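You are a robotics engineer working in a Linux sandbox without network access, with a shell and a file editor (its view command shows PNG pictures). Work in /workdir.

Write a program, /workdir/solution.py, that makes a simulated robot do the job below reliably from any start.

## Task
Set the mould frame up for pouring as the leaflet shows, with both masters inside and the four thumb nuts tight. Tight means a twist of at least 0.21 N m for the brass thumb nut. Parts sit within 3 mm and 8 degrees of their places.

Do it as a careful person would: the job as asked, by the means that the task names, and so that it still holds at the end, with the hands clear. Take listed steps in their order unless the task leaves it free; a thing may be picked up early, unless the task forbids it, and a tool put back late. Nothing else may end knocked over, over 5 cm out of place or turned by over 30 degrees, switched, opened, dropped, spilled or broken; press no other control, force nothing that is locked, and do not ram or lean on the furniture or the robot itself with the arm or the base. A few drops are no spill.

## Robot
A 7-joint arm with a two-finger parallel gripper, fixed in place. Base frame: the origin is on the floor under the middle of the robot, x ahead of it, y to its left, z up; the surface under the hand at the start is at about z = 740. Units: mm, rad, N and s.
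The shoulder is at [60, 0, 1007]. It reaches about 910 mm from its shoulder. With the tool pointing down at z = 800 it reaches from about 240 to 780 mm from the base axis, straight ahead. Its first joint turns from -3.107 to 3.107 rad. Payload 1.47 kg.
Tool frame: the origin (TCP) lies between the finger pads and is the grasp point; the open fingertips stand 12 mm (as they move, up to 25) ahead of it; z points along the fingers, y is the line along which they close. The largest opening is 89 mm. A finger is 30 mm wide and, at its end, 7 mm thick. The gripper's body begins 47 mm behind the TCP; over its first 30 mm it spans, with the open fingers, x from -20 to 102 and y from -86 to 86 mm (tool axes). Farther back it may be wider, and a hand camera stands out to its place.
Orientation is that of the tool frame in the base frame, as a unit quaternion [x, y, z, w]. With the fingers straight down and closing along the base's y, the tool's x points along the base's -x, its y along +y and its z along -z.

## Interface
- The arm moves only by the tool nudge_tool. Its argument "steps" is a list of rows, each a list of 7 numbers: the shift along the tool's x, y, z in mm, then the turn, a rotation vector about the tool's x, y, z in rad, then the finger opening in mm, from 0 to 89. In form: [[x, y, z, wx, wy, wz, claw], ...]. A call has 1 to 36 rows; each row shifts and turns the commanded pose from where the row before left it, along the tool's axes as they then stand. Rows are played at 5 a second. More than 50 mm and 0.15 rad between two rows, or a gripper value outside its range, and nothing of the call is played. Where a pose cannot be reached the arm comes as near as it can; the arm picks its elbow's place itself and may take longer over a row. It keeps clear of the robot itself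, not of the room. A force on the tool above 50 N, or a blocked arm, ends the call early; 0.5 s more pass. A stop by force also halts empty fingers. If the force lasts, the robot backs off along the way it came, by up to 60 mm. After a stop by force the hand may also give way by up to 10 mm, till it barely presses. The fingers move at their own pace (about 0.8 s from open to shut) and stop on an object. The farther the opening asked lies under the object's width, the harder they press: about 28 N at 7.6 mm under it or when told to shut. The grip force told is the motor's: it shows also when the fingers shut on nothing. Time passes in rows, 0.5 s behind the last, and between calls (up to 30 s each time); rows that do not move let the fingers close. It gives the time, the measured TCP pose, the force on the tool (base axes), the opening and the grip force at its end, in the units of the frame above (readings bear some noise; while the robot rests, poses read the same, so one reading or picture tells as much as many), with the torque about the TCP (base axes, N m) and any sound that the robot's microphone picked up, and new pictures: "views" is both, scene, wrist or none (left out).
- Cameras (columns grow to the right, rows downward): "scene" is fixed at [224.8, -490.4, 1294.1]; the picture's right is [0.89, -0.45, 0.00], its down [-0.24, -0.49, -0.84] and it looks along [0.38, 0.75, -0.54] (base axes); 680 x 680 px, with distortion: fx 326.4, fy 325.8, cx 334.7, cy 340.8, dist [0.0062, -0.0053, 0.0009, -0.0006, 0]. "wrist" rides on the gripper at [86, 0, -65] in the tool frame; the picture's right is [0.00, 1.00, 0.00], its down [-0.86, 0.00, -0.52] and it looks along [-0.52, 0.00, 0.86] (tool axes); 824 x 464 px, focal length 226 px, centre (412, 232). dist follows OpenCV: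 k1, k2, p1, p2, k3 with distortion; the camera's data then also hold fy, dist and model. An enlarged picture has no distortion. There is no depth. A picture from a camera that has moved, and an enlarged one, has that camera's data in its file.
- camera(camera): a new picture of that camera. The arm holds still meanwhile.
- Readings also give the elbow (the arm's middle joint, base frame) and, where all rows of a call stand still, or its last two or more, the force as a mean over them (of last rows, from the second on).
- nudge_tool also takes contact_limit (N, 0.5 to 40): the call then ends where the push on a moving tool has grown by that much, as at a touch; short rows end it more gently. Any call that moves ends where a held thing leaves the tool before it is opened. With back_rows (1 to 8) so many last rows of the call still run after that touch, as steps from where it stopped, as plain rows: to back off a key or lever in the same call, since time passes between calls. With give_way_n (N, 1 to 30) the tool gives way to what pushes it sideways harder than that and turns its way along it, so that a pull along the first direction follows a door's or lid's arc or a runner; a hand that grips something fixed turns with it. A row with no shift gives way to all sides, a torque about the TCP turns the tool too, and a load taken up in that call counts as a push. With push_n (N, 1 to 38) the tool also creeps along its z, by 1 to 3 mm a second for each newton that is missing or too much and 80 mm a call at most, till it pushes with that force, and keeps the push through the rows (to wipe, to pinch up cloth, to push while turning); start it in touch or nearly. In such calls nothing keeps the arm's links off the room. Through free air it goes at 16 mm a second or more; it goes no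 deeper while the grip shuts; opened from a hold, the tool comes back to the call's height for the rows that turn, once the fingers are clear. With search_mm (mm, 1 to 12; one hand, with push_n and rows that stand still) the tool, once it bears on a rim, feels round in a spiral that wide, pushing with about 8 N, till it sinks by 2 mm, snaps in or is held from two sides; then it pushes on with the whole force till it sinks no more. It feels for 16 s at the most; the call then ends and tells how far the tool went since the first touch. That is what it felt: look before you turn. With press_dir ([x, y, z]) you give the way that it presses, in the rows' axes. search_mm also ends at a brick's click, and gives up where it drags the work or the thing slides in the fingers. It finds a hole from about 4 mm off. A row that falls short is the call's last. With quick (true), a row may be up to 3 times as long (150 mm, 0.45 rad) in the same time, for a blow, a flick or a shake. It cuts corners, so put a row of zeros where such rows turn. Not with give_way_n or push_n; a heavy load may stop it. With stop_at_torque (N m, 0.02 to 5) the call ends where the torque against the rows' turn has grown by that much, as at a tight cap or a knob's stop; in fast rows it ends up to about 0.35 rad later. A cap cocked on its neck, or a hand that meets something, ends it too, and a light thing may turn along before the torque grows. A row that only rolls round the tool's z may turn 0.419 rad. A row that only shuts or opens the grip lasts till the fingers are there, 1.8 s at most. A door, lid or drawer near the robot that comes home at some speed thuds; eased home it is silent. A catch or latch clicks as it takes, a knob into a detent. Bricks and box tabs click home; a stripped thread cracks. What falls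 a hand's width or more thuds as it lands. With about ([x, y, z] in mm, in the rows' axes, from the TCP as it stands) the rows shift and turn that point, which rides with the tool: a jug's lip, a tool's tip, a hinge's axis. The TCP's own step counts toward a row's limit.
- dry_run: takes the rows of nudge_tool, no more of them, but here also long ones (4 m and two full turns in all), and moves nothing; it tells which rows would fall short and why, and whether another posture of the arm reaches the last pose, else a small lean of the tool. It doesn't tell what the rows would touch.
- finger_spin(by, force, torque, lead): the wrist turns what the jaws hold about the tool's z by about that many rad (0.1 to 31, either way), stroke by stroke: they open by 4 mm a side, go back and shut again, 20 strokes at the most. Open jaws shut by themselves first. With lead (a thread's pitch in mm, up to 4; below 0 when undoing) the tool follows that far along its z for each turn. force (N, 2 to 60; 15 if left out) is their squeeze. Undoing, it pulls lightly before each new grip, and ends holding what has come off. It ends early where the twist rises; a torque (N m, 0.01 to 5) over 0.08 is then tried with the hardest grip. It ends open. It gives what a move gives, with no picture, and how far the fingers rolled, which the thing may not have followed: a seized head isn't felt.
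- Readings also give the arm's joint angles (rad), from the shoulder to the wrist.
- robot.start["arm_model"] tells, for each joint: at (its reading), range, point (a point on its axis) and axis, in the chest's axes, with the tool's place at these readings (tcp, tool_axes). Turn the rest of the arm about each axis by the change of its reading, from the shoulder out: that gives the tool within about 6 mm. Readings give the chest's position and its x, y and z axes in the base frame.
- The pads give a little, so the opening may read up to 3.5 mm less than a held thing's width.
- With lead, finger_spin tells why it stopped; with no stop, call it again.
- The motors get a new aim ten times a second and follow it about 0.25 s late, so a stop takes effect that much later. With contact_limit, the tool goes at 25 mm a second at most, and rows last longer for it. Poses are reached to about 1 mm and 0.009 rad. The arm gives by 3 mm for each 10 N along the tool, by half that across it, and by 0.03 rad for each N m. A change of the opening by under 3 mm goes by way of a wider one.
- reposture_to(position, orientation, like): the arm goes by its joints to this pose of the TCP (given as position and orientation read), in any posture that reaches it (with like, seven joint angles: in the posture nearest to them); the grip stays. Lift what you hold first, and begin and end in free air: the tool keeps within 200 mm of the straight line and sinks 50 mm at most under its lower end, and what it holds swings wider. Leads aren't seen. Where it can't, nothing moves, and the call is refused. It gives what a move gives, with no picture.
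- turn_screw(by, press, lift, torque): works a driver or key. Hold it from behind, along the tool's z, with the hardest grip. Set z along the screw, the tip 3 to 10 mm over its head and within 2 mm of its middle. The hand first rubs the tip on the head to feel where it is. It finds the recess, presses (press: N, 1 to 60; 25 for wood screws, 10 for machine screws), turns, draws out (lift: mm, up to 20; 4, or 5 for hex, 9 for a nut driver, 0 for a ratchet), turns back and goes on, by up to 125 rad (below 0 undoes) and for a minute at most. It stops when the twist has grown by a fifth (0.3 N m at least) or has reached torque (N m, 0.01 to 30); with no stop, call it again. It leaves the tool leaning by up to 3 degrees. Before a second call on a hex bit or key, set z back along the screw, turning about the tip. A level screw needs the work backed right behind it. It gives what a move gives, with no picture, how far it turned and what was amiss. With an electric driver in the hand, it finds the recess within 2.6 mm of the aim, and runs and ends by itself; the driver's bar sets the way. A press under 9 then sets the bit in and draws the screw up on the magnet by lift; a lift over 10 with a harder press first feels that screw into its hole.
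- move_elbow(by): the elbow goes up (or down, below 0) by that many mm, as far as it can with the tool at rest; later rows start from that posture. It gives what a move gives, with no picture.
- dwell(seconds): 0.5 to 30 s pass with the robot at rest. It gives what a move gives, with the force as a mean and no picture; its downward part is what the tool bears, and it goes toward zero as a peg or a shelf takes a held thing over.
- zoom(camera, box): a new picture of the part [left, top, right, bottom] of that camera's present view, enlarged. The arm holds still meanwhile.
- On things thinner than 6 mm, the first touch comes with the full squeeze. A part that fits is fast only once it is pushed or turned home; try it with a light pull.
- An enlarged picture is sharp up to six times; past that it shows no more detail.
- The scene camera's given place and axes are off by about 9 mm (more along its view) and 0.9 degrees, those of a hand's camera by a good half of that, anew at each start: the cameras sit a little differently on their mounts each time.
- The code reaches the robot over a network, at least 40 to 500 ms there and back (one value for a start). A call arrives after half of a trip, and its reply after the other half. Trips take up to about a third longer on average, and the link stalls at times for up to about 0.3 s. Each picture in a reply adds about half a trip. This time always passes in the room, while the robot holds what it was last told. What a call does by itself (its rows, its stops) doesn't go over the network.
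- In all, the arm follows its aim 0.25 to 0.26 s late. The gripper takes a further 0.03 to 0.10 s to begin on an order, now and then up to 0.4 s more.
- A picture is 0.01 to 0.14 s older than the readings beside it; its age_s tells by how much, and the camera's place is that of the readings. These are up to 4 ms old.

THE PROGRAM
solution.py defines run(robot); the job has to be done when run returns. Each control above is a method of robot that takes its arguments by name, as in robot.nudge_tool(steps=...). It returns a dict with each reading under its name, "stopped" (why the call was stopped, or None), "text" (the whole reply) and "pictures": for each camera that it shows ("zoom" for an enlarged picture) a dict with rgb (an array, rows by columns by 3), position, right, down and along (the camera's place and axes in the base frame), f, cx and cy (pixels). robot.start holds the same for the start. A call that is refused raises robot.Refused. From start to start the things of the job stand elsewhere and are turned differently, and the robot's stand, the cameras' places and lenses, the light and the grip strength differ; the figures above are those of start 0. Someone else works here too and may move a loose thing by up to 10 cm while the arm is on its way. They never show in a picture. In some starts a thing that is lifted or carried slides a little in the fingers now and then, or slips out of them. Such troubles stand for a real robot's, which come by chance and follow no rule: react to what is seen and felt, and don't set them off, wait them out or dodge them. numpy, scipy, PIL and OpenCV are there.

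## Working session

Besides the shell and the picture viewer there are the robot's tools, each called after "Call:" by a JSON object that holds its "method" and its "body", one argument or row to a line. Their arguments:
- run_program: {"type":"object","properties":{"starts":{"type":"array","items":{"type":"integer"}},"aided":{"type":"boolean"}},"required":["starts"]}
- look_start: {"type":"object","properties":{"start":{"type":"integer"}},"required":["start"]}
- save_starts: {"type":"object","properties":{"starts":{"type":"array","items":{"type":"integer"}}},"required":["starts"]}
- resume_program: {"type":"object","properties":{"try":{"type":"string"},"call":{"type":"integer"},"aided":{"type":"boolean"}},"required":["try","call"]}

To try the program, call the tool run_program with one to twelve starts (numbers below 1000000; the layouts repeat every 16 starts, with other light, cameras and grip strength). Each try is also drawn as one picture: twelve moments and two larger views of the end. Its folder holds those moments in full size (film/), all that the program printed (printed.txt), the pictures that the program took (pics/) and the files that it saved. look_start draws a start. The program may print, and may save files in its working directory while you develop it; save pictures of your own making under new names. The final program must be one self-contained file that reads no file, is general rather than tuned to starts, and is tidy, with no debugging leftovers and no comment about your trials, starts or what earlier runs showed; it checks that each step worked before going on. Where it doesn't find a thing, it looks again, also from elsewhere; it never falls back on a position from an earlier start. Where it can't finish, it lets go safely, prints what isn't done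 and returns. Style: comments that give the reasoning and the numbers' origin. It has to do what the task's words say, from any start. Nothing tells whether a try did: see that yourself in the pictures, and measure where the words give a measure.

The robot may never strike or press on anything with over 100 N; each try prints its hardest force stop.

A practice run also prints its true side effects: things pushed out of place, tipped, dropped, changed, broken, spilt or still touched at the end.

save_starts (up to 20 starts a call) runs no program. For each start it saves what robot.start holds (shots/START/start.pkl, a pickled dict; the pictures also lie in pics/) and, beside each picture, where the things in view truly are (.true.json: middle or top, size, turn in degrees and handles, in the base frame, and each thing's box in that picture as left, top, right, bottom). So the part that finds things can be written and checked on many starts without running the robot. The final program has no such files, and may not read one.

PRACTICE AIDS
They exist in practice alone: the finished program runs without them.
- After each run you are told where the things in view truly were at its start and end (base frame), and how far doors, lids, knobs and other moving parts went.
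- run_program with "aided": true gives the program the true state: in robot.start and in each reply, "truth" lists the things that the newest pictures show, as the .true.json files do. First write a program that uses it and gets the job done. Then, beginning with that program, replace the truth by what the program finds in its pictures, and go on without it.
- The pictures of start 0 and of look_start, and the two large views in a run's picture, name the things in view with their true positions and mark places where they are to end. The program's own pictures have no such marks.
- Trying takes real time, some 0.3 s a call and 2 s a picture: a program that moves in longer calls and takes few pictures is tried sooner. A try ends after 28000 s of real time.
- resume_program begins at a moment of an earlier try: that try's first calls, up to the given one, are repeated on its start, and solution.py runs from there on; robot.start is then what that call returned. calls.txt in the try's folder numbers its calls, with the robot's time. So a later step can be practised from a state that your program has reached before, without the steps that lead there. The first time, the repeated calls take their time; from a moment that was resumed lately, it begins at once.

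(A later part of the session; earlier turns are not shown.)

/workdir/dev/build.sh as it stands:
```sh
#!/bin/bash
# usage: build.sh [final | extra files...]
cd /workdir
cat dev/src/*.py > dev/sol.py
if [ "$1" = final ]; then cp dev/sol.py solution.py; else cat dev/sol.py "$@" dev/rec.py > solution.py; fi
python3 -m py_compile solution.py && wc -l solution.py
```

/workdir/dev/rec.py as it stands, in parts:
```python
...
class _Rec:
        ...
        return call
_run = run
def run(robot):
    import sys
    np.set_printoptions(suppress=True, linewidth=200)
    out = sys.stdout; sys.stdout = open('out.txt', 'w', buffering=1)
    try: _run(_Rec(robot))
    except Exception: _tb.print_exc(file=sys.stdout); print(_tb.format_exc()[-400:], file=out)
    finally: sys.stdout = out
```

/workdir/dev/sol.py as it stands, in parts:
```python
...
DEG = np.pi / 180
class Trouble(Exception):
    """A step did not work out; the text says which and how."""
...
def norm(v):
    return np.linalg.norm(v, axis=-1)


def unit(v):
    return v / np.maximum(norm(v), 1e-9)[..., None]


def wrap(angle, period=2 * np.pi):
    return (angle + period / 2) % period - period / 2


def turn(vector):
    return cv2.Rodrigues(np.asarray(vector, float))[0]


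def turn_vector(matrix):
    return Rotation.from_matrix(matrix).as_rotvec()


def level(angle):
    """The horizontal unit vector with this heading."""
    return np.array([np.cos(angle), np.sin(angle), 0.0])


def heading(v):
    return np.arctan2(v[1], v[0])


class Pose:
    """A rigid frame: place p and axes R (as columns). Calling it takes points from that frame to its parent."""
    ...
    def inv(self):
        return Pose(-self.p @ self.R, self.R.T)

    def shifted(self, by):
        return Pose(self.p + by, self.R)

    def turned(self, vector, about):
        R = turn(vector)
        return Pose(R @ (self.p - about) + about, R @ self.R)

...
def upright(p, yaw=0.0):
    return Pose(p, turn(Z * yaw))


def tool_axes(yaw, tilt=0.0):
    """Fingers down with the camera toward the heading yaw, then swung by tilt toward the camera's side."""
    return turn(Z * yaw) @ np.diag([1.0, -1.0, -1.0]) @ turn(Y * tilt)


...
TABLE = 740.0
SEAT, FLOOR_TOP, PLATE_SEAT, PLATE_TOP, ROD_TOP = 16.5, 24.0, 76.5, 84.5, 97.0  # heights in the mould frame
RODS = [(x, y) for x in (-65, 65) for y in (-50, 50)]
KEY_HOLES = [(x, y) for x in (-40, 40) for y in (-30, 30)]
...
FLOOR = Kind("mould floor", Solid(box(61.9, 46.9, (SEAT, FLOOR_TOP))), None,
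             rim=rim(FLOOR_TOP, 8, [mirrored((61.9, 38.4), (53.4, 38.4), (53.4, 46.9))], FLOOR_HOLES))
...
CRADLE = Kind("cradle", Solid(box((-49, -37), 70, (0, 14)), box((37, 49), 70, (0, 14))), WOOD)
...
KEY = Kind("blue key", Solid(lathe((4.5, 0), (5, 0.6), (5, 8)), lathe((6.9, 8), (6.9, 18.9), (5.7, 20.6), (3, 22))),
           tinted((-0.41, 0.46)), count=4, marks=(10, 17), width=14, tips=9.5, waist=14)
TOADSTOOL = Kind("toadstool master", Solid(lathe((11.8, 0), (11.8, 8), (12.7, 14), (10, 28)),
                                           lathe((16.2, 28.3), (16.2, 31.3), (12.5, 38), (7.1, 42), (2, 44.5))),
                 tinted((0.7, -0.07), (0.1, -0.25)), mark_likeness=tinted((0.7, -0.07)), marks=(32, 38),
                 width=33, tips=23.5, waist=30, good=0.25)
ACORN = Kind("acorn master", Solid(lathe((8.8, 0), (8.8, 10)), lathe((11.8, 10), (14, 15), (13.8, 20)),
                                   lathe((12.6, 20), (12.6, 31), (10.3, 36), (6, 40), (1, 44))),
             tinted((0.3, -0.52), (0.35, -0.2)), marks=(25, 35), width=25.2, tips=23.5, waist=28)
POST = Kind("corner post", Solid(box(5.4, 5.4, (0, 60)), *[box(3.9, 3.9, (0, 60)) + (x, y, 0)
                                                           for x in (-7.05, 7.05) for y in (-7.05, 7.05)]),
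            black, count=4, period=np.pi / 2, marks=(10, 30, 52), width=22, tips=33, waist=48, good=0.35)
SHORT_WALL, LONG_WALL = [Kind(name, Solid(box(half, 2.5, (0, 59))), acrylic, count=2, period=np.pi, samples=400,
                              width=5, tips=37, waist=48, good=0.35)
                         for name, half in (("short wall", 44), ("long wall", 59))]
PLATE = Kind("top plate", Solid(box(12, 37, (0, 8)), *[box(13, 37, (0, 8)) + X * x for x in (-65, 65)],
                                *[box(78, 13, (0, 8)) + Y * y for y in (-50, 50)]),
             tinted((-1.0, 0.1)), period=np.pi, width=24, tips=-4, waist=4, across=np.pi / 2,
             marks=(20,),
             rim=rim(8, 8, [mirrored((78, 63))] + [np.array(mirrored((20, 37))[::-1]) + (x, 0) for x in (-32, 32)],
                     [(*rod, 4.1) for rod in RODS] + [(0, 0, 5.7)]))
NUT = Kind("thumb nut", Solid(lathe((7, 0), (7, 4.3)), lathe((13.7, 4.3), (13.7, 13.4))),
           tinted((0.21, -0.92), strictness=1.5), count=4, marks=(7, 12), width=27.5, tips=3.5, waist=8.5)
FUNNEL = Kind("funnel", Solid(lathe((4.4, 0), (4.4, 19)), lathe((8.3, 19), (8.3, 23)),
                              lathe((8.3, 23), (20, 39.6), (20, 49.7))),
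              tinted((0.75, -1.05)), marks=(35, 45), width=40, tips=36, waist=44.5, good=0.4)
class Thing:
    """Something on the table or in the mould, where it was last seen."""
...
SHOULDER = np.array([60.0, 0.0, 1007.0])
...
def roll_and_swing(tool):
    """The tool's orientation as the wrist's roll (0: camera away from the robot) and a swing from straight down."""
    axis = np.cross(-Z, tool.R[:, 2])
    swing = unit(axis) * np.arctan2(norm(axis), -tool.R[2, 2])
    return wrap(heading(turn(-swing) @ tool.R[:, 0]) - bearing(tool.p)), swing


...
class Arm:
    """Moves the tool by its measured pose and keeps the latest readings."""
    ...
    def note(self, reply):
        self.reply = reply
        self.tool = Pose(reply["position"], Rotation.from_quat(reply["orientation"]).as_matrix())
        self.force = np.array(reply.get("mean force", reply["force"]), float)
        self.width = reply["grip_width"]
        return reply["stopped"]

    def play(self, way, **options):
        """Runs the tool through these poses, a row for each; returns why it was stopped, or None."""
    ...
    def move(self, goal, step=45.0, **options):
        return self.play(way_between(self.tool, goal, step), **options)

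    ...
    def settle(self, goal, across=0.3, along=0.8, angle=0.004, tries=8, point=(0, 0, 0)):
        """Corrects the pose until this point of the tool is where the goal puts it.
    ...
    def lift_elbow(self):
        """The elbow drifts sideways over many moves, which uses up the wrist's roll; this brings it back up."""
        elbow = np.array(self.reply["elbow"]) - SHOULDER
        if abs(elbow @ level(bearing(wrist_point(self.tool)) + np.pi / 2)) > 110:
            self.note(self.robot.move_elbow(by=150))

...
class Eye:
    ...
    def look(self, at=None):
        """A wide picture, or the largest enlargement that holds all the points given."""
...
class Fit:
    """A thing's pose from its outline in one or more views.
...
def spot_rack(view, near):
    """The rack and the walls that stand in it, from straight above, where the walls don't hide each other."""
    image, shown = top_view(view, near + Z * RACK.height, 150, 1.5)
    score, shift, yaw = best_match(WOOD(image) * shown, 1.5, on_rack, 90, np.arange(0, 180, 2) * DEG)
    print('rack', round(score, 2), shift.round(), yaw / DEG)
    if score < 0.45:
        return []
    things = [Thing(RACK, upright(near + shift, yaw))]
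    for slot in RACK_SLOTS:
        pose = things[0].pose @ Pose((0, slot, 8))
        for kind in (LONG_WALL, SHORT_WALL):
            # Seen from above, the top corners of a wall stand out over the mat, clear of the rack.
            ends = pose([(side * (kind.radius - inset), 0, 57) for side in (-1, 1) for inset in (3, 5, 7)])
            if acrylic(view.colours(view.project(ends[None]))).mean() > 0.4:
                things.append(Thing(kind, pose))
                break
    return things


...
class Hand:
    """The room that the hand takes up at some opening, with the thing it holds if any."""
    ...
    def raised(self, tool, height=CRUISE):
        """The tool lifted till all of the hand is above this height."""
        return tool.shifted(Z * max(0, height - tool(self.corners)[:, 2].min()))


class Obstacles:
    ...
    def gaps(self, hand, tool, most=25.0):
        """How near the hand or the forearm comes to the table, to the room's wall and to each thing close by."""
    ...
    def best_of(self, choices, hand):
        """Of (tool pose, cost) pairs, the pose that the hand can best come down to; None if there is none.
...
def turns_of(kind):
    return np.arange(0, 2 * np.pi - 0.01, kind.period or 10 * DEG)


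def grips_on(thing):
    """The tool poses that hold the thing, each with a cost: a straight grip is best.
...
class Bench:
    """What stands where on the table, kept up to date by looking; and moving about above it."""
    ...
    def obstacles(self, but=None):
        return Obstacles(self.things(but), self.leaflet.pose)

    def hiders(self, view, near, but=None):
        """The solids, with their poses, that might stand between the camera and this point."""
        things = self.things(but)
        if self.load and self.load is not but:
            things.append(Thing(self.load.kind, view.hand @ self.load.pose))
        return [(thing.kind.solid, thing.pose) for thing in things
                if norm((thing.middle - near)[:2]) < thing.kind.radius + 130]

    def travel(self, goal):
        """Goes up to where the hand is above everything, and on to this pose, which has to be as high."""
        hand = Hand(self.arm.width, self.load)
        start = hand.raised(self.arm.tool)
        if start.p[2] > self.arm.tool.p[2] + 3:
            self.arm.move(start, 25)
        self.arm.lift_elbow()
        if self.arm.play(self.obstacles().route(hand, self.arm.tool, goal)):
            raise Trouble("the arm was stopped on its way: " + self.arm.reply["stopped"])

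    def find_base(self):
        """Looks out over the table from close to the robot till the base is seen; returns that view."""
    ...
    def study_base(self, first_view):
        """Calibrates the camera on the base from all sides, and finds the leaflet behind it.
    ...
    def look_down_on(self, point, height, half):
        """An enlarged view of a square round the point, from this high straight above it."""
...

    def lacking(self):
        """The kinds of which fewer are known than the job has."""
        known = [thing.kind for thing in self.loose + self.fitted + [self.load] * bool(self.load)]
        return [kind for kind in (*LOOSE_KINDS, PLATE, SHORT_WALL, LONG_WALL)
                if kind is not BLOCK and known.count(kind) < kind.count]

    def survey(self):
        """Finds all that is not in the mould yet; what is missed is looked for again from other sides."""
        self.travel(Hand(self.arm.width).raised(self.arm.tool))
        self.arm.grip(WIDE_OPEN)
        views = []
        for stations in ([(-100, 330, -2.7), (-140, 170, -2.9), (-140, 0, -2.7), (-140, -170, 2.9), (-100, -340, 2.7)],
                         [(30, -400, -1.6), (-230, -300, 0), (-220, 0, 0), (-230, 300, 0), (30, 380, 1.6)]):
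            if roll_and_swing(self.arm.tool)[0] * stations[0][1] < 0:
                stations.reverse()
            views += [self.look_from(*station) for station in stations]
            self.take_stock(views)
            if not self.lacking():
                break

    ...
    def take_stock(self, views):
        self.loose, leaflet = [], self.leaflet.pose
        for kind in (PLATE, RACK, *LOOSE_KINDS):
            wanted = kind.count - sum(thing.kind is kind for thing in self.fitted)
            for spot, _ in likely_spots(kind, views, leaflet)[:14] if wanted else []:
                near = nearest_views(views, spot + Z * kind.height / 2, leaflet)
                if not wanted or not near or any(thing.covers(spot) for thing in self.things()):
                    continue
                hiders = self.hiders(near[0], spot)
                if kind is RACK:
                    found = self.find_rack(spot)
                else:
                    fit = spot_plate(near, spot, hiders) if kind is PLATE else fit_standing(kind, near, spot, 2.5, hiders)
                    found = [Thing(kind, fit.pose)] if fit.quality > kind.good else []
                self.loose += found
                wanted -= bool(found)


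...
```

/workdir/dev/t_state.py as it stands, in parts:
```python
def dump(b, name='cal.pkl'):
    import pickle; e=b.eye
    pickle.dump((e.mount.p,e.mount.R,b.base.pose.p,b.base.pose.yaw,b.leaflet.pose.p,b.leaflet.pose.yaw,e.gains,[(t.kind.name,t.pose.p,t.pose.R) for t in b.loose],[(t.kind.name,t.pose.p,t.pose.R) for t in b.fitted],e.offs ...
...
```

```bash
cd /workdir; cat > dev/src/i_work.py <<'EOF'
# ---------------------------------------------------------------------------------------------------------------------
# Picking up and fitting
# ---------------------------------------------------------------------------------------------------------------------

class Seat:
    """A part's place in the mould frame, and how far the part sinks from the first possible touch till it is home."""

    def __init__(self, kind, spot, height, depth, yaw=0.0):
        self.kind, self.pose, self.depth = kind, upright((*spot, height), yaw), depth


# The leaflet's steps 2 to 9. The nuts are taken crosswise, so that they draw the plate down evenly.
STEPS = [[Seat(KEY, hole, SEAT, 8) for hole in KEY_HOLES],
         [Seat(ACORN, (24, 0), SEAT, 8), Seat(TOADSTOOL, (-22, 0), SEAT, 8)],
         [Seat(POST, rod, SEAT, ROD_TOP - SEAT) for rod in RODS],
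         [Seat(SHORT_WALL, (x, 0), SEAT, 60, np.pi / 2) for x in (-65, 65)],
         [Seat(LONG_WALL, (0, y), SEAT, 60) for y in (-50, 50)],
         [Seat(PLATE, (0, 0), PLATE_SEAT, ROD_TOP - PLATE_SEAT)],
         [Seat(NUT, RODS[i], PLATE_TOP, ROD_TOP - PLATE_TOP) for i in (0, 3, 1, 2)],
         [Seat(FUNNEL, (0, 0), PLATE_TOP - 19, 19)]]

PITCH = 1.5  # of the rods' thread
THREAD = 10.4  # how high over the plate a nut rests on the start of the thread
TIGHT = 0.3  # N m; the task asks for 0.21, and the wrist's reading has 0.02 of noise


def squared(hold, kind):
    """A part's pose in the tool frame once the flat pads have centred it and pressed it square."""
    axis = unit(hold.R[:, 2] * (1, 0, 1))
    pose = hold.turned(np.cross(hold.R[:, 2], axis), hold(Z * kind.waist))
    if kind.period:
        pose = pose @ Pose(R=turn(Z * wrap(heading(pose.R[1]), np.pi / 2)))
    return Pose(pose.p * (1, 0, 1), pose.R)


class Fitter:
    def __init__(self, robot):
        self.robot, self.arm = robot, Arm(robot)
        self.bench = Bench(self.arm)
        self.eye = self.bench.eye
        self.done = []

    def close_look(self, thing, spread):
        view = self.eye.look(thing.surroundings)
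        return Fit(thing.kind, [view], thing.pose, spread, thing.pose.R, hiders=self.bench.hiders(view, thing.middle, thing))

    def pick(self, thing):
        arm, bench, kind = self.arm, self.bench, thing.kind
        for spare in (14, 7):
            hand = Hand(kind.width + spare)
            tool = bench.obstacles(thing).best_of(grips_on(thing), hand)
            if tool:
                break
        else:
            raise Trouble(f"the hand can't get at a {kind.name}")
        grip = thing.pose.inv() @ tool
        bench.travel(hand.raised(tool), kind.width + spare)
        fit = self.close_look(thing, (2, 2, 0, 0, 0, 0.04 * bool(kind.period)))
        DBG(kind.name, thing.pose.p.round(), 'seen', (fit.pose.p - thing.pose.p).round(1), round(fit.quality, 2), round(fit.seen, 2), 'tilt', round(180 - grip.lean / DEG), 'gap', bench.obstacles(thing).gaps(hand, tool)[1:].min().round(1))
        if fit.quality < kind.good:
            raise Trouble(f"a {kind.name} is not where it was")
        thing.pose = fit.pose
        tool = thing.pose @ grip
        arm.move(hand.raised(tool, thing.pose(kind.solid.corners)[:, 2].max() + 6), 25)
        if arm.move(tool, 5, contact_limit=4):
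            raise Trouble(f"the hand touched something on its way down to a {kind.name}")
        arm.settle(tool, 0.5, 0.6, 0.01, 3)
        arm.grip(kind.width - 9)
        DBG('   width', arm.width, arm.force.round(1), (arm.tool.p - tool.p).round(1))
        if abs(arm.width - kind.width) > 3:
            raise Trouble(f"the fingers did not close on a {kind.name}")
        bench.loose.remove(thing)
        thing.pose = squared(arm.tool.inv() @ thing.pose, kind)
        bench.load = thing
        arm.move(arm.tool.shifted(20 * Z), 7)

    def check_load(self):
        load, arm = self.bench.load, self.arm
        held = Thing(load.kind, arm.tool @ load.pose)
        view = self.eye.look(held.surroundings)
        if arm.width < load.kind.width - 3:
            raise Trouble(f"a {load.kind.name} has left the fingers")
        guess = view.hand @ load.pose
        axes = np.column_stack([np.cross(view.hand.R[:, 1], guess.R[:, 2]), view.hand.R[:, 1], guess.R[:, 2]])
        pivot, roll = guess(Z * load.kind.waist), 0.003 * bool(load.kind.period)
        firm, slid = [Fit(load.kind, [view], guess, spread, axes, pivot)
                      for spread in ((0.5, 0.3, 0.2, 0.003, 0.005, roll), (3, 0.3, 3, 0.003, 0.05, roll))]
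        fit = firm if firm.quality > slid.quality - 0.15 else slid
        new = view.hand.inv() @ fit.pose
        DBG('   hold', (new.p - load.pose.p).round(2), (turn_vector(new.R @ load.pose.R.T) * 1e3).round(), round(firm.quality, 2), round(slid.quality, 2), 'SLID' * (fit is slid))
        load.pose = new

    def check_base(self, view=None):
        bench = self.bench
        plate = [thing for thing in bench.fitted if thing.kind is PLATE]
        kind, thing = (PLATE, plate[0]) if plate else (FLOOR, bench.base)
        view = view or self.eye.look(Thing(kind, thing.pose).surroundings)
        fit = Fit(kind, [view], thing.pose, (2, 2, 0, 0, 0, 0.02), hiders=bench.hiders(view, thing.middle, thing))
        DBG('   base', (fit.pose.p - thing.pose.p).round(2), round(wrap(fit.pose.yaw - thing.pose.yaw) * 1e3), round(fit.quality, 2), round(fit.seen, 2))
        if fit.seen > 0.2:
            if fit.quality < 0.5:
                raise Trouble("the mould frame is not where it was")
            shift = fit.pose @ thing.pose.inv()
            for thing in (bench.base, *bench.fitted):
                thing.pose = shift @ thing.pose

    def let_go(self):
        """Opens the fingers and draws them straight up off the part; returns the part as it stands."""
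        arm, bench, part = self.arm, self.bench, self.bench.load
        part.pose, bench.load = arm.tool @ part.pose, None
        arm.grip(part.kind.width + 6)
        return part

    def set_down(self):
        """Stands the part in the fingers upright on a free spot, where a straight grip can take it."""
        arm, bench, load = self.arm, self.bench, self.bench.load
        hand = Hand(load.kind.width + 6, load)
        choices = [(upright(spot + Z * 3, yaw) @ load.pose.inv(), cost)
                   for spot, cost in bench.free_spots(load.kind.radius) for yaw in np.arange(0, 360, 30) * DEG]
        tool = bench.obstacles().best_of(choices, hand)
        if tool is None:
            raise Trouble(f"there is no room to set a {load.kind.name} down")
        bench.travel(hand.raised(tool))
        spot = upright((tool @ load.pose).p, (tool @ load.pose).yaw)
        self.check_load()
        tool = spot @ load.pose.inv()
        arm.move(tool.shifted(Z * 8), 20)
        arm.settle(tool.shifted(Z * 2), 2, 1.5, 0.007, 3)
        arm.move(tool.shifted(-Z * 5), 1.2, contact_limit=2)
        DBG('   set down', arm.tool(load.pose.p).round(1), bool(arm.reply['stopped']))
        part = self.let_go()
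        part.pose = upright(np.r_[part.pose.p[:2], TABLE], part.pose.yaw)
        bench.loose.append(part)
        return part

    def place(self, seat):
        arm, bench, load = self.arm, self.bench, self.bench.load
        kind = load.kind
        spots = [bench.base.pose @ seat.pose @ upright((0, 0, 0), yaw) for yaw in turns_of(kind)]
        tools = [spot @ load.pose.inv() for spot in spots]
        # A nut needs the wrist wound back, to be started on its thread.
        tool = bench.obstacles().best_of([(tool, 0) for tool in tools if kind is not NUT or roll_and_swing(tool)[0] > 1.5],
                                         Hand(kind.width + 6))
        if tool is None:
            raise Trouble(f"the hand has no room to fit a {kind.name}")
        spot = bench.base.pose.inv() @ tool @ load.pose
        bench.travel(Hand(arm.width, load).raised(tool))
        self.check_load()
        self.check_base()
        goal = bench.base.pose @ spot @ load.pose.inv()
        if kind is NUT:
            self.find_hole(goal, seat.depth, THREAD + 0.9)
            self.screw_down(goal)
        else:
            self.find_hole(goal, seat.depth, seat.depth - 2)
            self.push_home(goal)
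            self.let_go()
        load.pose = bench.base.pose @ spot
        bench.fitted.append(load)
        view = bench.look_down_on(bench.base.pose(Z * 50), 190, 85)
        self.check_base(view)
        fit = Fit(kind, [view], load.pose, (0.6, 0.6, 3, 0, 0, 0.02 * bool(kind.period)), hiders=bench.hiders(view, load.middle, load))
        DBG('   sits', (fit.pose.p - load.pose.p).round(2), round(fit.quality, 2), round(fit.seen, 2))

    def short_of(self, goal):
        """Where the foot of the part in the fingers is, from where the goal puts it."""
        foot = self.bench.load.pose.p
        return self.arm.tool(foot) - goal(foot)

    def find_hole(self, goal, rim, inside):
        """Lowers the part till its foot is under the height inside; if it lands on the rim, feels round for the way in.

        The base is loose and slides at 3 to 5 N, so the robot's own search, which pushes with 8 N, would drag it.
        """
        arm = self.arm
        arm.move(goal.shifted(Z * (rim + 10)), 20)
        arm.move(goal.shifted(Z * (rim + 3)), 3, contact_limit=4)
        arm.settle(goal.shifted(Z * (rim + 3)), 0.45, 1, 0.007, 4, point=self.bench.load.pose.p)
        arm.move(arm.tool.shifted(-7 * Z), 1.2, contact_limit=3)
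        log = [self.short_of(goal).round(1)]
        for k in range(40):
            if self.short_of(goal)[2] < inside:
                DBG('   touch', k, *log[:1], *log[1:][-2:])
                return
            shift = (level(2.4 * k) * 0.33 * np.sqrt(k) - self.short_of(goal)) * (1, 1, 0)
            arm.play([arm.tool.shifted(shift * s) for s in (0.35, 0.7, 1)], push_n=2.5,
                     press_dir=[float(v) for v in -arm.tool.R[2]])
            log.append(self.short_of(goal).round(1))
        DBG('   touch', *log)
        raise Trouble(f"a {self.bench.load.kind.name} finds no way into its place")

    def push_home(self, goal):
        arm = self.arm
        for _ in range(5):
            height = self.short_of(goal)[2]
            arm.move(arm.tool.shifted(-Z * (height - 0.5)), 4 if height > 12 else 1.5, contact_limit=8)
            DBG('   down', self.short_of(goal).round(1), arm.force.round(), bool(arm.reply['stopped']))
            if self.short_of(goal)[2] < 1.6:
                return
        raise Trouble(f"a {self.bench.load.kind.name} sticks on its way down")

    def screw_down(self, goal):
        """Starts the nut on its thread without letting go, tries that by a light pull, then spins it down tight."""
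        arm, bench = self.arm, self.bench
        foot, start = arm.tool(bench.load.pose.p), arm.tool
        arm.play([start.turned(-Z * 0.14 * i, foot) for i in range(1, 25)], push_n=2)
        DBG('   started', self.short_of(goal).round(1), arm.force.round(1), arm.reply['stopped'])
        low = arm.tool
        held = arm.move(low.shifted(3 * Z), 0.5, contact_limit=2)
        DBG('   pulled', self.short_of(goal).round(1), arm.force.round(1), held)
        if not held:
            raise Trouble("a thumb nut has not taken the thread")
        arm.move(low)
        bench.load, rolled = None, 3.4
        for _ in range(6):
            why = arm.note(self.robot.finger_spin(by=31, lead=PITCH, torque=TIGHT))
            arm.claw = arm.width
            rolled += arm.reply["fingers rolled"]
            DBG('   spun', round(rolled, 1), arm.reply['strokes'], (arm.tool.p - goal.p).round(1), why)
            if why:
                break
            arm.move(Pose(np.r_[arm.tool.p[:2], goal.p[2] + max(0, THREAD - PITCH * rolled / 2 / np.pi)], tool_axes(arm.tool.yaw)))

    def fill(self, seat):
        arm, bench = self.arm, self.bench
        for attempt in range(3):
            try:
                parts = [thing for thing in bench.loose if thing.kind is seat.kind]
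                if not parts:
                    raise Trouble(f"no {seat.kind.name} is to be seen")
                self.pick(min(parts, key=lambda part: norm(part.pose.p - SHOULDER)))
                if bench.load.pose.lean < np.pi - 0.1 and seat.kind is not FUNNEL:
                    self.pick(self.set_down())
                self.place(seat)
                self.done.append(seat)
                DUMP(self)
                return
            except Trouble as trouble:
                DBG('TROUBLE', trouble, '|', arm.reply['stopped'], arm.width)
                if bench.load and arm.width > bench.load.kind.width - 3 or attempt == 2:
                    raise
                bench.load = None
                bench.survey()

    def work(self):
        bench = self.bench
        if not any(bench.study_base(bench.find_base()) for _ in range(3)):
            raise Trouble("the camera could not be calibrated on the mould frame")
        bench.survey()
        DUMP(self)
        for step in STEPS:
            for seat in step:
                self.fill(seat)


def run(robot):
    Fitter(robot).work()
EOF
python3 - <<'EOF'
import re
p='/workdir/dev/src/h_bench.py'; s=open(p).read()
s=s.replace('''    def travel(self, goal):
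        """Goes up to where the hand is above everything, and on to this pose, which has to be as high."""
        hand = Hand(self.arm.width, self.load)
        start = hand.raised(self.arm.tool)
        if start.p[2] > self.arm.tool.p[2] + 3:
            self.arm.move(start, 25)
        self.arm.lift_elbow()
''','''    def travel(self, goal, opening=None):
        """Goes up to where the hand is above everything, and on to this pose, which has to be as high."""
        hand = Hand(self.arm.width, self.load)
        start = hand.raised(self.arm.tool)
        if start.p[2] > self.arm.tool.p[2] + 3 and self.arm.move(start, 25):
            raise Trouble("the arm was stopped on its way up: " + self.arm.reply["stopped"])
        self.arm.lift_elbow()
        self.arm.claw = opening or self.arm.claw
''')
s=s.replace('''    def lacking(self):''','''    def free_spots(self, radius):
        """Spots of the table within easy reach that have most room round them, each with a cost."""
        spots = self.leaflet.pose([(depth, side, 0) for depth in range(-260, -60, 20) for side in range(-320, 321, 20)])
        points = np.concatenate(self.obstacles().points)[::5, :2]
        room = np.array([norm(points - spot[:2]).min() for spot in spots]) - radius
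        reach = norm((spots - SHOULDER)[:, :2])
        costs = 60 / np.clip(room, 1, 70) + abs(reach - 480) / 400
        return [(spots[i], costs[i]) for i in np.argsort(costs)[:40] if room[i] > 12 and reach[i] < 640]

    def lacking(self):''')
s=s.replace('''            self.take_stock(views)
''','''            self.take_stock(views)
            DBG('survey lacks', [k.name for k in self.lacking()], len(self.loose))
''')
s=s.replace('''                    found = [Thing(kind, fit.pose)] if fit.quality > kind.good else []
''','''                    found = [Thing(kind, fit.pose)] if fit.quality > kind.good else []
                    if found and kind is PLATE and fit.pose.p[2] > TABLE + 8:
                        found.append(Thing(CRADLE, fit.pose.shifted(-Z * CRADLE.height)))
''')
open(p,'w').write(s)
p='/workdir/dev/src/f_find.py'; s=open(p).read()
s=s.replace("    print('rack', round(score, 2), shift.round(), yaw / DEG)\n","    DBG('rack', round(score, 2), shift.round(), yaw / DEG)\n")
open(p,'w').write(s)
p='/workdir/dev/rec.py'; s=open(p).read()
s=s.replace("_run = run\n",'''_R = []
def DBG(*a, **k): print(f'{_R[0]._n:4d}' if _R else '', *a, **k)
def DUMP(w):
    b = w.bench; e = b.eye; seats = [s for st in STEPS for s in st]
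    _pk.dump((e.mount.p,e.mount.R,b.base.pose.p,b.base.pose.yaw,b.leaflet.pose.p,b.leaflet.pose.yaw,e.gains,[(t.kind.name,t.pose.p,t.pose.R) for t in b.loose],[(t.kind.name,t.pose.p,t.pose.R) for t in b.fitted],e.offset,[seats.index(s) for s in w.done]),open(f'state{_R[0]._n}.pkl' if w.done else 'cal.pkl','wb'))
    DBG('state', len(w.done), 't', w.arm.reply['t'])
_run = run
''').replace("try: _run(_Rec(robot))","try: _R.append(_Rec(robot)); _run(_R[0])")
open(p,'w').write(s)
p='/workdir/dev/build.sh'; s=open(p).read()
s=s.replace("python3 -m py_compile","echo 'DBG = print' >> dev/sol.py\npython3 -m py_compile")
open(p,'w').write(s)
EOF
dev/build.sh
```

```text
1472 solution.py
```

Call:
{"method": "run_program", "body": {
  "starts": [0,1,2]
}}

```text
start 0: the program ran to its end; ended at 659 s after 558 calls; force stops 0; side effects: frame nut is still touched; picture: runs/016_start0/film.png
truly, at the start (base frame, mm): mould frame base middle [435.0, 274.0, 788.0], turned -53.0 degrees; toadstool master middle [262.0, 209.0, 762.0], turned -45.0 degrees; acorn master middle [318.0, 188.0, 762.0], turned 17.0 degrees; blue register key middle [219.0, 302.0, 751.0], turned -161.0 degrees; blue register key middle [789.0, 85.0, 751.0], turned 173.0 degrees; blue register key middle [384.0, 116.0, 751.0], turned -151.0 degrees; blue register key middle [675.0, 112.0, 751.0], turned -26.0 degrees; slotted corner post middle [299.0, 251.0, 770.0], turned 47.0 degrees; slotted corner post middle [180.0, 354.0, 770.0], turned 156.0 degrees; slotted corner post middle [234.0, 508.0, 770.0], turned 26.0 degrees; slotted corner post middle [364.0, 160.0, 770.0], turned 47.0 degrees; short acrylic wall middle [516.0, 116.0, 778.0], turned -49.0 degrees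; short acrylic wall middle [543.0, 140.0, 778.0], turned -49.0 degrees; long acrylic wall middle [571.0, 165.0, 778.0], turned -49.0 degrees; long acrylic wall middle [599.0, 189.0, 778.0], turned -49.0 degrees; teal top plate middle [300.0, 409.0, 758.0], turned -45.0 degrees
truly, at the end (base frame, mm): mould frame base middle [436.0, 274.0, 788.0], turned -53.0 degrees; toadstool master middle [422.0, 292.0, 779.0], turned 4.0 degrees; acorn master middle [450.0, 256.0, 779.0], turned 85.0 degrees; blue register key middle [484.0, 261.0, 768.0], turned 161.0 degrees; slotted corner post middle [436.0, 357.0, 787.0], turned -53.0 degrees; slotted corner post middle [435.0, 193.0, 787.0], turned 126.0 degrees; slotted corner post middle [515.0, 253.0, 787.0], turned -144.0 degrees; slotted corner post middle [357.0, 296.0, 787.0], turned 38.0 degrees; short acrylic wall middle [396.0, 327.0, 787.0], turned 37.0 degrees; short acrylic wall middle [475.0, 223.0, 787.0], turned 37.0 degrees; long acrylic wall middle [396.0, 244.0, 787.0], turned -53.0 degrees; long acrylic wall middle [475.0, 305.0, 787.0], turned -53.0 degrees; teal top plate middle [436.0, 275.0, 821.0], turned -53.0 degrees; orange pouring cone middle [298.0, 573.0, 765.0], turned 74.0 degrees; brass thumb nut middle [504.0, 41.0, 747.0], turned -106.0 degrees; brass thumb nut middle [356.0, 297.0, 869.0], turned 37.0 degrees
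lution.py", line 1436, in work
    self.fill(seat)
    ~~~~~~~~~^^^^^^
  File "solution.py", line 1417, in fill
    self.place(seat)
    ~~~~~~~~~~^^^^^^
  File "solution.py", line 1332, in place
    self.check_base()
    ~~~~~~~~~~~~~~~^^
  File "solution.py", line 1285, in check_base
    raise Trouble("the mould frame is not where it was")
<run_path>.Trouble: the mould frame is not where it was

start 1: the program ran to its end; ended at 324 s after 229 calls; force stops 0; side effects: frame acorn is still touched; picture: runs/016_start1/film.png
truly, at the start (base frame, mm): mould frame base middle [380.0, 338.0, 788.0], turned -51.0 degrees; toadstool master middle [320.0, 206.0, 762.0], turned -157.0 degrees; acorn master middle [404.0, 99.0, 762.0], turned -170.0 degrees; blue register key middle [533.0, 96.0, 751.0], turned -42.0 degrees; blue register key middle [539.0, 0.0, 751.0], turned 60.0 degrees; blue register key middle [377.0, 158.0, 751.0], turned -4.0 degrees; blue register key middle [712.0, 155.0, 751.0], turned 43.0 degrees; slotted corner post middle [138.0, 525.0, 770.0], turned 142.0 degrees; slotted corner post middle [124.0, 350.0, 770.0], turned -167.0 degrees; slotted corner post middle [90.0, 398.0, 770.0], turned 46.0 degrees; slotted corner post middle [229.0, 294.0, 770.0], turned -65.0 degrees; short acrylic wall middle [466.0, 162.0, 778.0], turned -51.0 degrees; short acrylic wall middle [495.0, 185.0, 778.0], turned -51.0 degrees; long acrylic wall middle [523.0, 209.0, 778.0], turned -51.0 degrees; long acrylic wall middle [552.0, 232.0, 778.0], turned -51.0 degrees; teal top plate middle [201.0, 431.0, 758.0], turned -43.0 degrees
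truly, at the end (base frame, mm): mould frame base middle [380.0, 338.0, 788.0], turned -51.0 degrees; toadstool master middle [320.0, 206.0, 762.0], turned -157.0 degrees; acorn master middle [395.0, 321.0, 779.0], turned -150.0 degrees; blue register key middle [382.0, 288.0, 768.0], turned 74.0 degrees; blue register key middle [378.0, 388.0, 768.0], turned 170.0 degrees; blue register key middle [331.0, 350.0, 768.0], turned -45.0 degrees; blue register key middle [428.0, 326.0, 768.0], turned 73.0 degrees; slotted corner post middle [138.0, 525.0, 770.0], turned 142.0 degrees; slotted corner post middle [124.0, 350.0, 770.0], turned -167.0 degrees; slotted corner post middle [90.0, 398.0, 770.0], turned 46.0 degrees; slotted corner post middle [229.0, 294.0, 770.0], turned -65.0 degrees; short acrylic wall middle [466.0, 162.0, 778.0], turned -51.0 degrees; short acrylic wall middle [495.0, 185.0, 778.0], turned -51.0 degrees; long acrylic wall middle [523.0, 209.0, 778.0], turned -51.0 degrees; long acrylic wall middle [552.0, 232.0, 778.0], turned -51.0 degrees; teal top plate middle [201.0, 431.0, 758.0], turned -43.0 degrees
 work
    self.fill(seat)
    ~~~~~~~~~^^^^^^
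  File "solution.py", line 1417, in fill
    self.place(seat)
    ~~~~~~~~~~^^^^^^
  File "solution.py", line 1339, in place
    self.push_home(goal)
    ~~~~~~~~~~~~~~^^^^^^
  File "solution.py", line 1383, in push_home
    raise Trouble(f"a {self.bench.load.kind.name} sticks on its way down")
<run_path>.Trouble: a acorn master sticks on its way down

start 2: the program ran to its end; ended at 647 s after 461 calls; force stops 0; side effects: frame wall is still touched; picture: runs/016_start2/film.png
truly, at the start (base frame, mm): mould frame base middle [448.0, -69.0, 788.0], turned -92.0 degrees; toadstool master middle [299.0, -168.0, 762.0], turned 58.0 degrees; acorn master middle [324.0, -9.0, 762.0], turned 31.0 degrees; blue register key middle [346.0, -95.0, 751.0], turned 174.0 degrees; blue register key middle [423.0, -200.0, 751.0], turned -178.0 degrees; blue register key middle [308.0, -109.0, 751.0], turned 99.0 degrees; blue register key middle [547.0, -435.0, 751.0], turned -128.0 degrees; slotted corner post middle [525.0, 238.0, 770.0], turned -177.0 degrees; slotted corner post middle [300.0, -69.0, 770.0], turned -120.0 degrees; slotted corner post middle [291.0, -242.0, 770.0], turned -126.0 degrees; slotted corner post middle [300.0, 267.0, 770.0], turned 91.0 degrees; short acrylic wall middle [402.0, -284.0, 778.0], turned -85.0 degrees; short acrylic wall middle [438.0, -280.0, 778.0], turned -85.0 degrees; long acrylic wall middle [475.0, -277.0, 778.0], turned -85.0 degrees; long acrylic wall middle [512.0, -273.0, 778.0], turned -85.0 degrees; teal top plate middle [399.0, 134.0, 758.0], turned -95.0 degrees
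truly, at the end (base frame, mm): mould frame base middle [448.0, -69.0, 788.0], turned -92.0 degrees; toadstool master middle [448.0, -48.0, 779.0], turned 37.0 degrees; acorn master middle [448.0, -93.0, 779.0], turned -10.0 degrees; blue register key middle [479.0, -30.0, 768.0], turned -135.0 degrees; blue register key middle [417.0, -108.0, 768.0], turned -79.0 degrees; blue register key middle [419.0, -28.0, 768.0], turned -164.0 degrees; blue register key middle [477.0, -110.0, 768.0], turned -80.0 degrees; slotted corner post middle [496.0, -136.0, 787.0], turned 89.0 degrees; slotted corner post middle [399.0, -3.0, 787.0], turned 178.0 degrees; slotted corner post middle [500.0, -6.0, 787.0], turned -1.0 degrees; slotted corner post middle [397.0, -132.0, 787.0], turned 89.0 degrees; short acrylic wall middle [449.0, -4.0, 787.0], turned -2.0 degrees; short acrylic wall middle [436.0, -281.0, 778.0], turned -85.0 degrees; long acrylic wall middle [469.0, -278.0, 778.0], turned -85.0 degrees; long acrylic wall middle [510.0, -274.0, 777.0], turned -85.0 degrees; teal top plate middle [399.0, 134.0, 758.0], turned -95.0 degrees
in work
    self.fill(seat)
    ~~~~~~~~~^^^^^^
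  File "solution.py", line 1417, in fill
    self.place(seat)
    ~~~~~~~~~~^^^^^^
  File "solution.py", line 1339, in place
    self.push_home(goal)
    ~~~~~~~~~~~~~~^^^^^^
  File "solution.py", line 1383, in push_home
    raise Trouble(f"a {self.bench.load.kind.name} sticks on its way down")
<run_path>.Trouble: a short wall sticks on its way down
```

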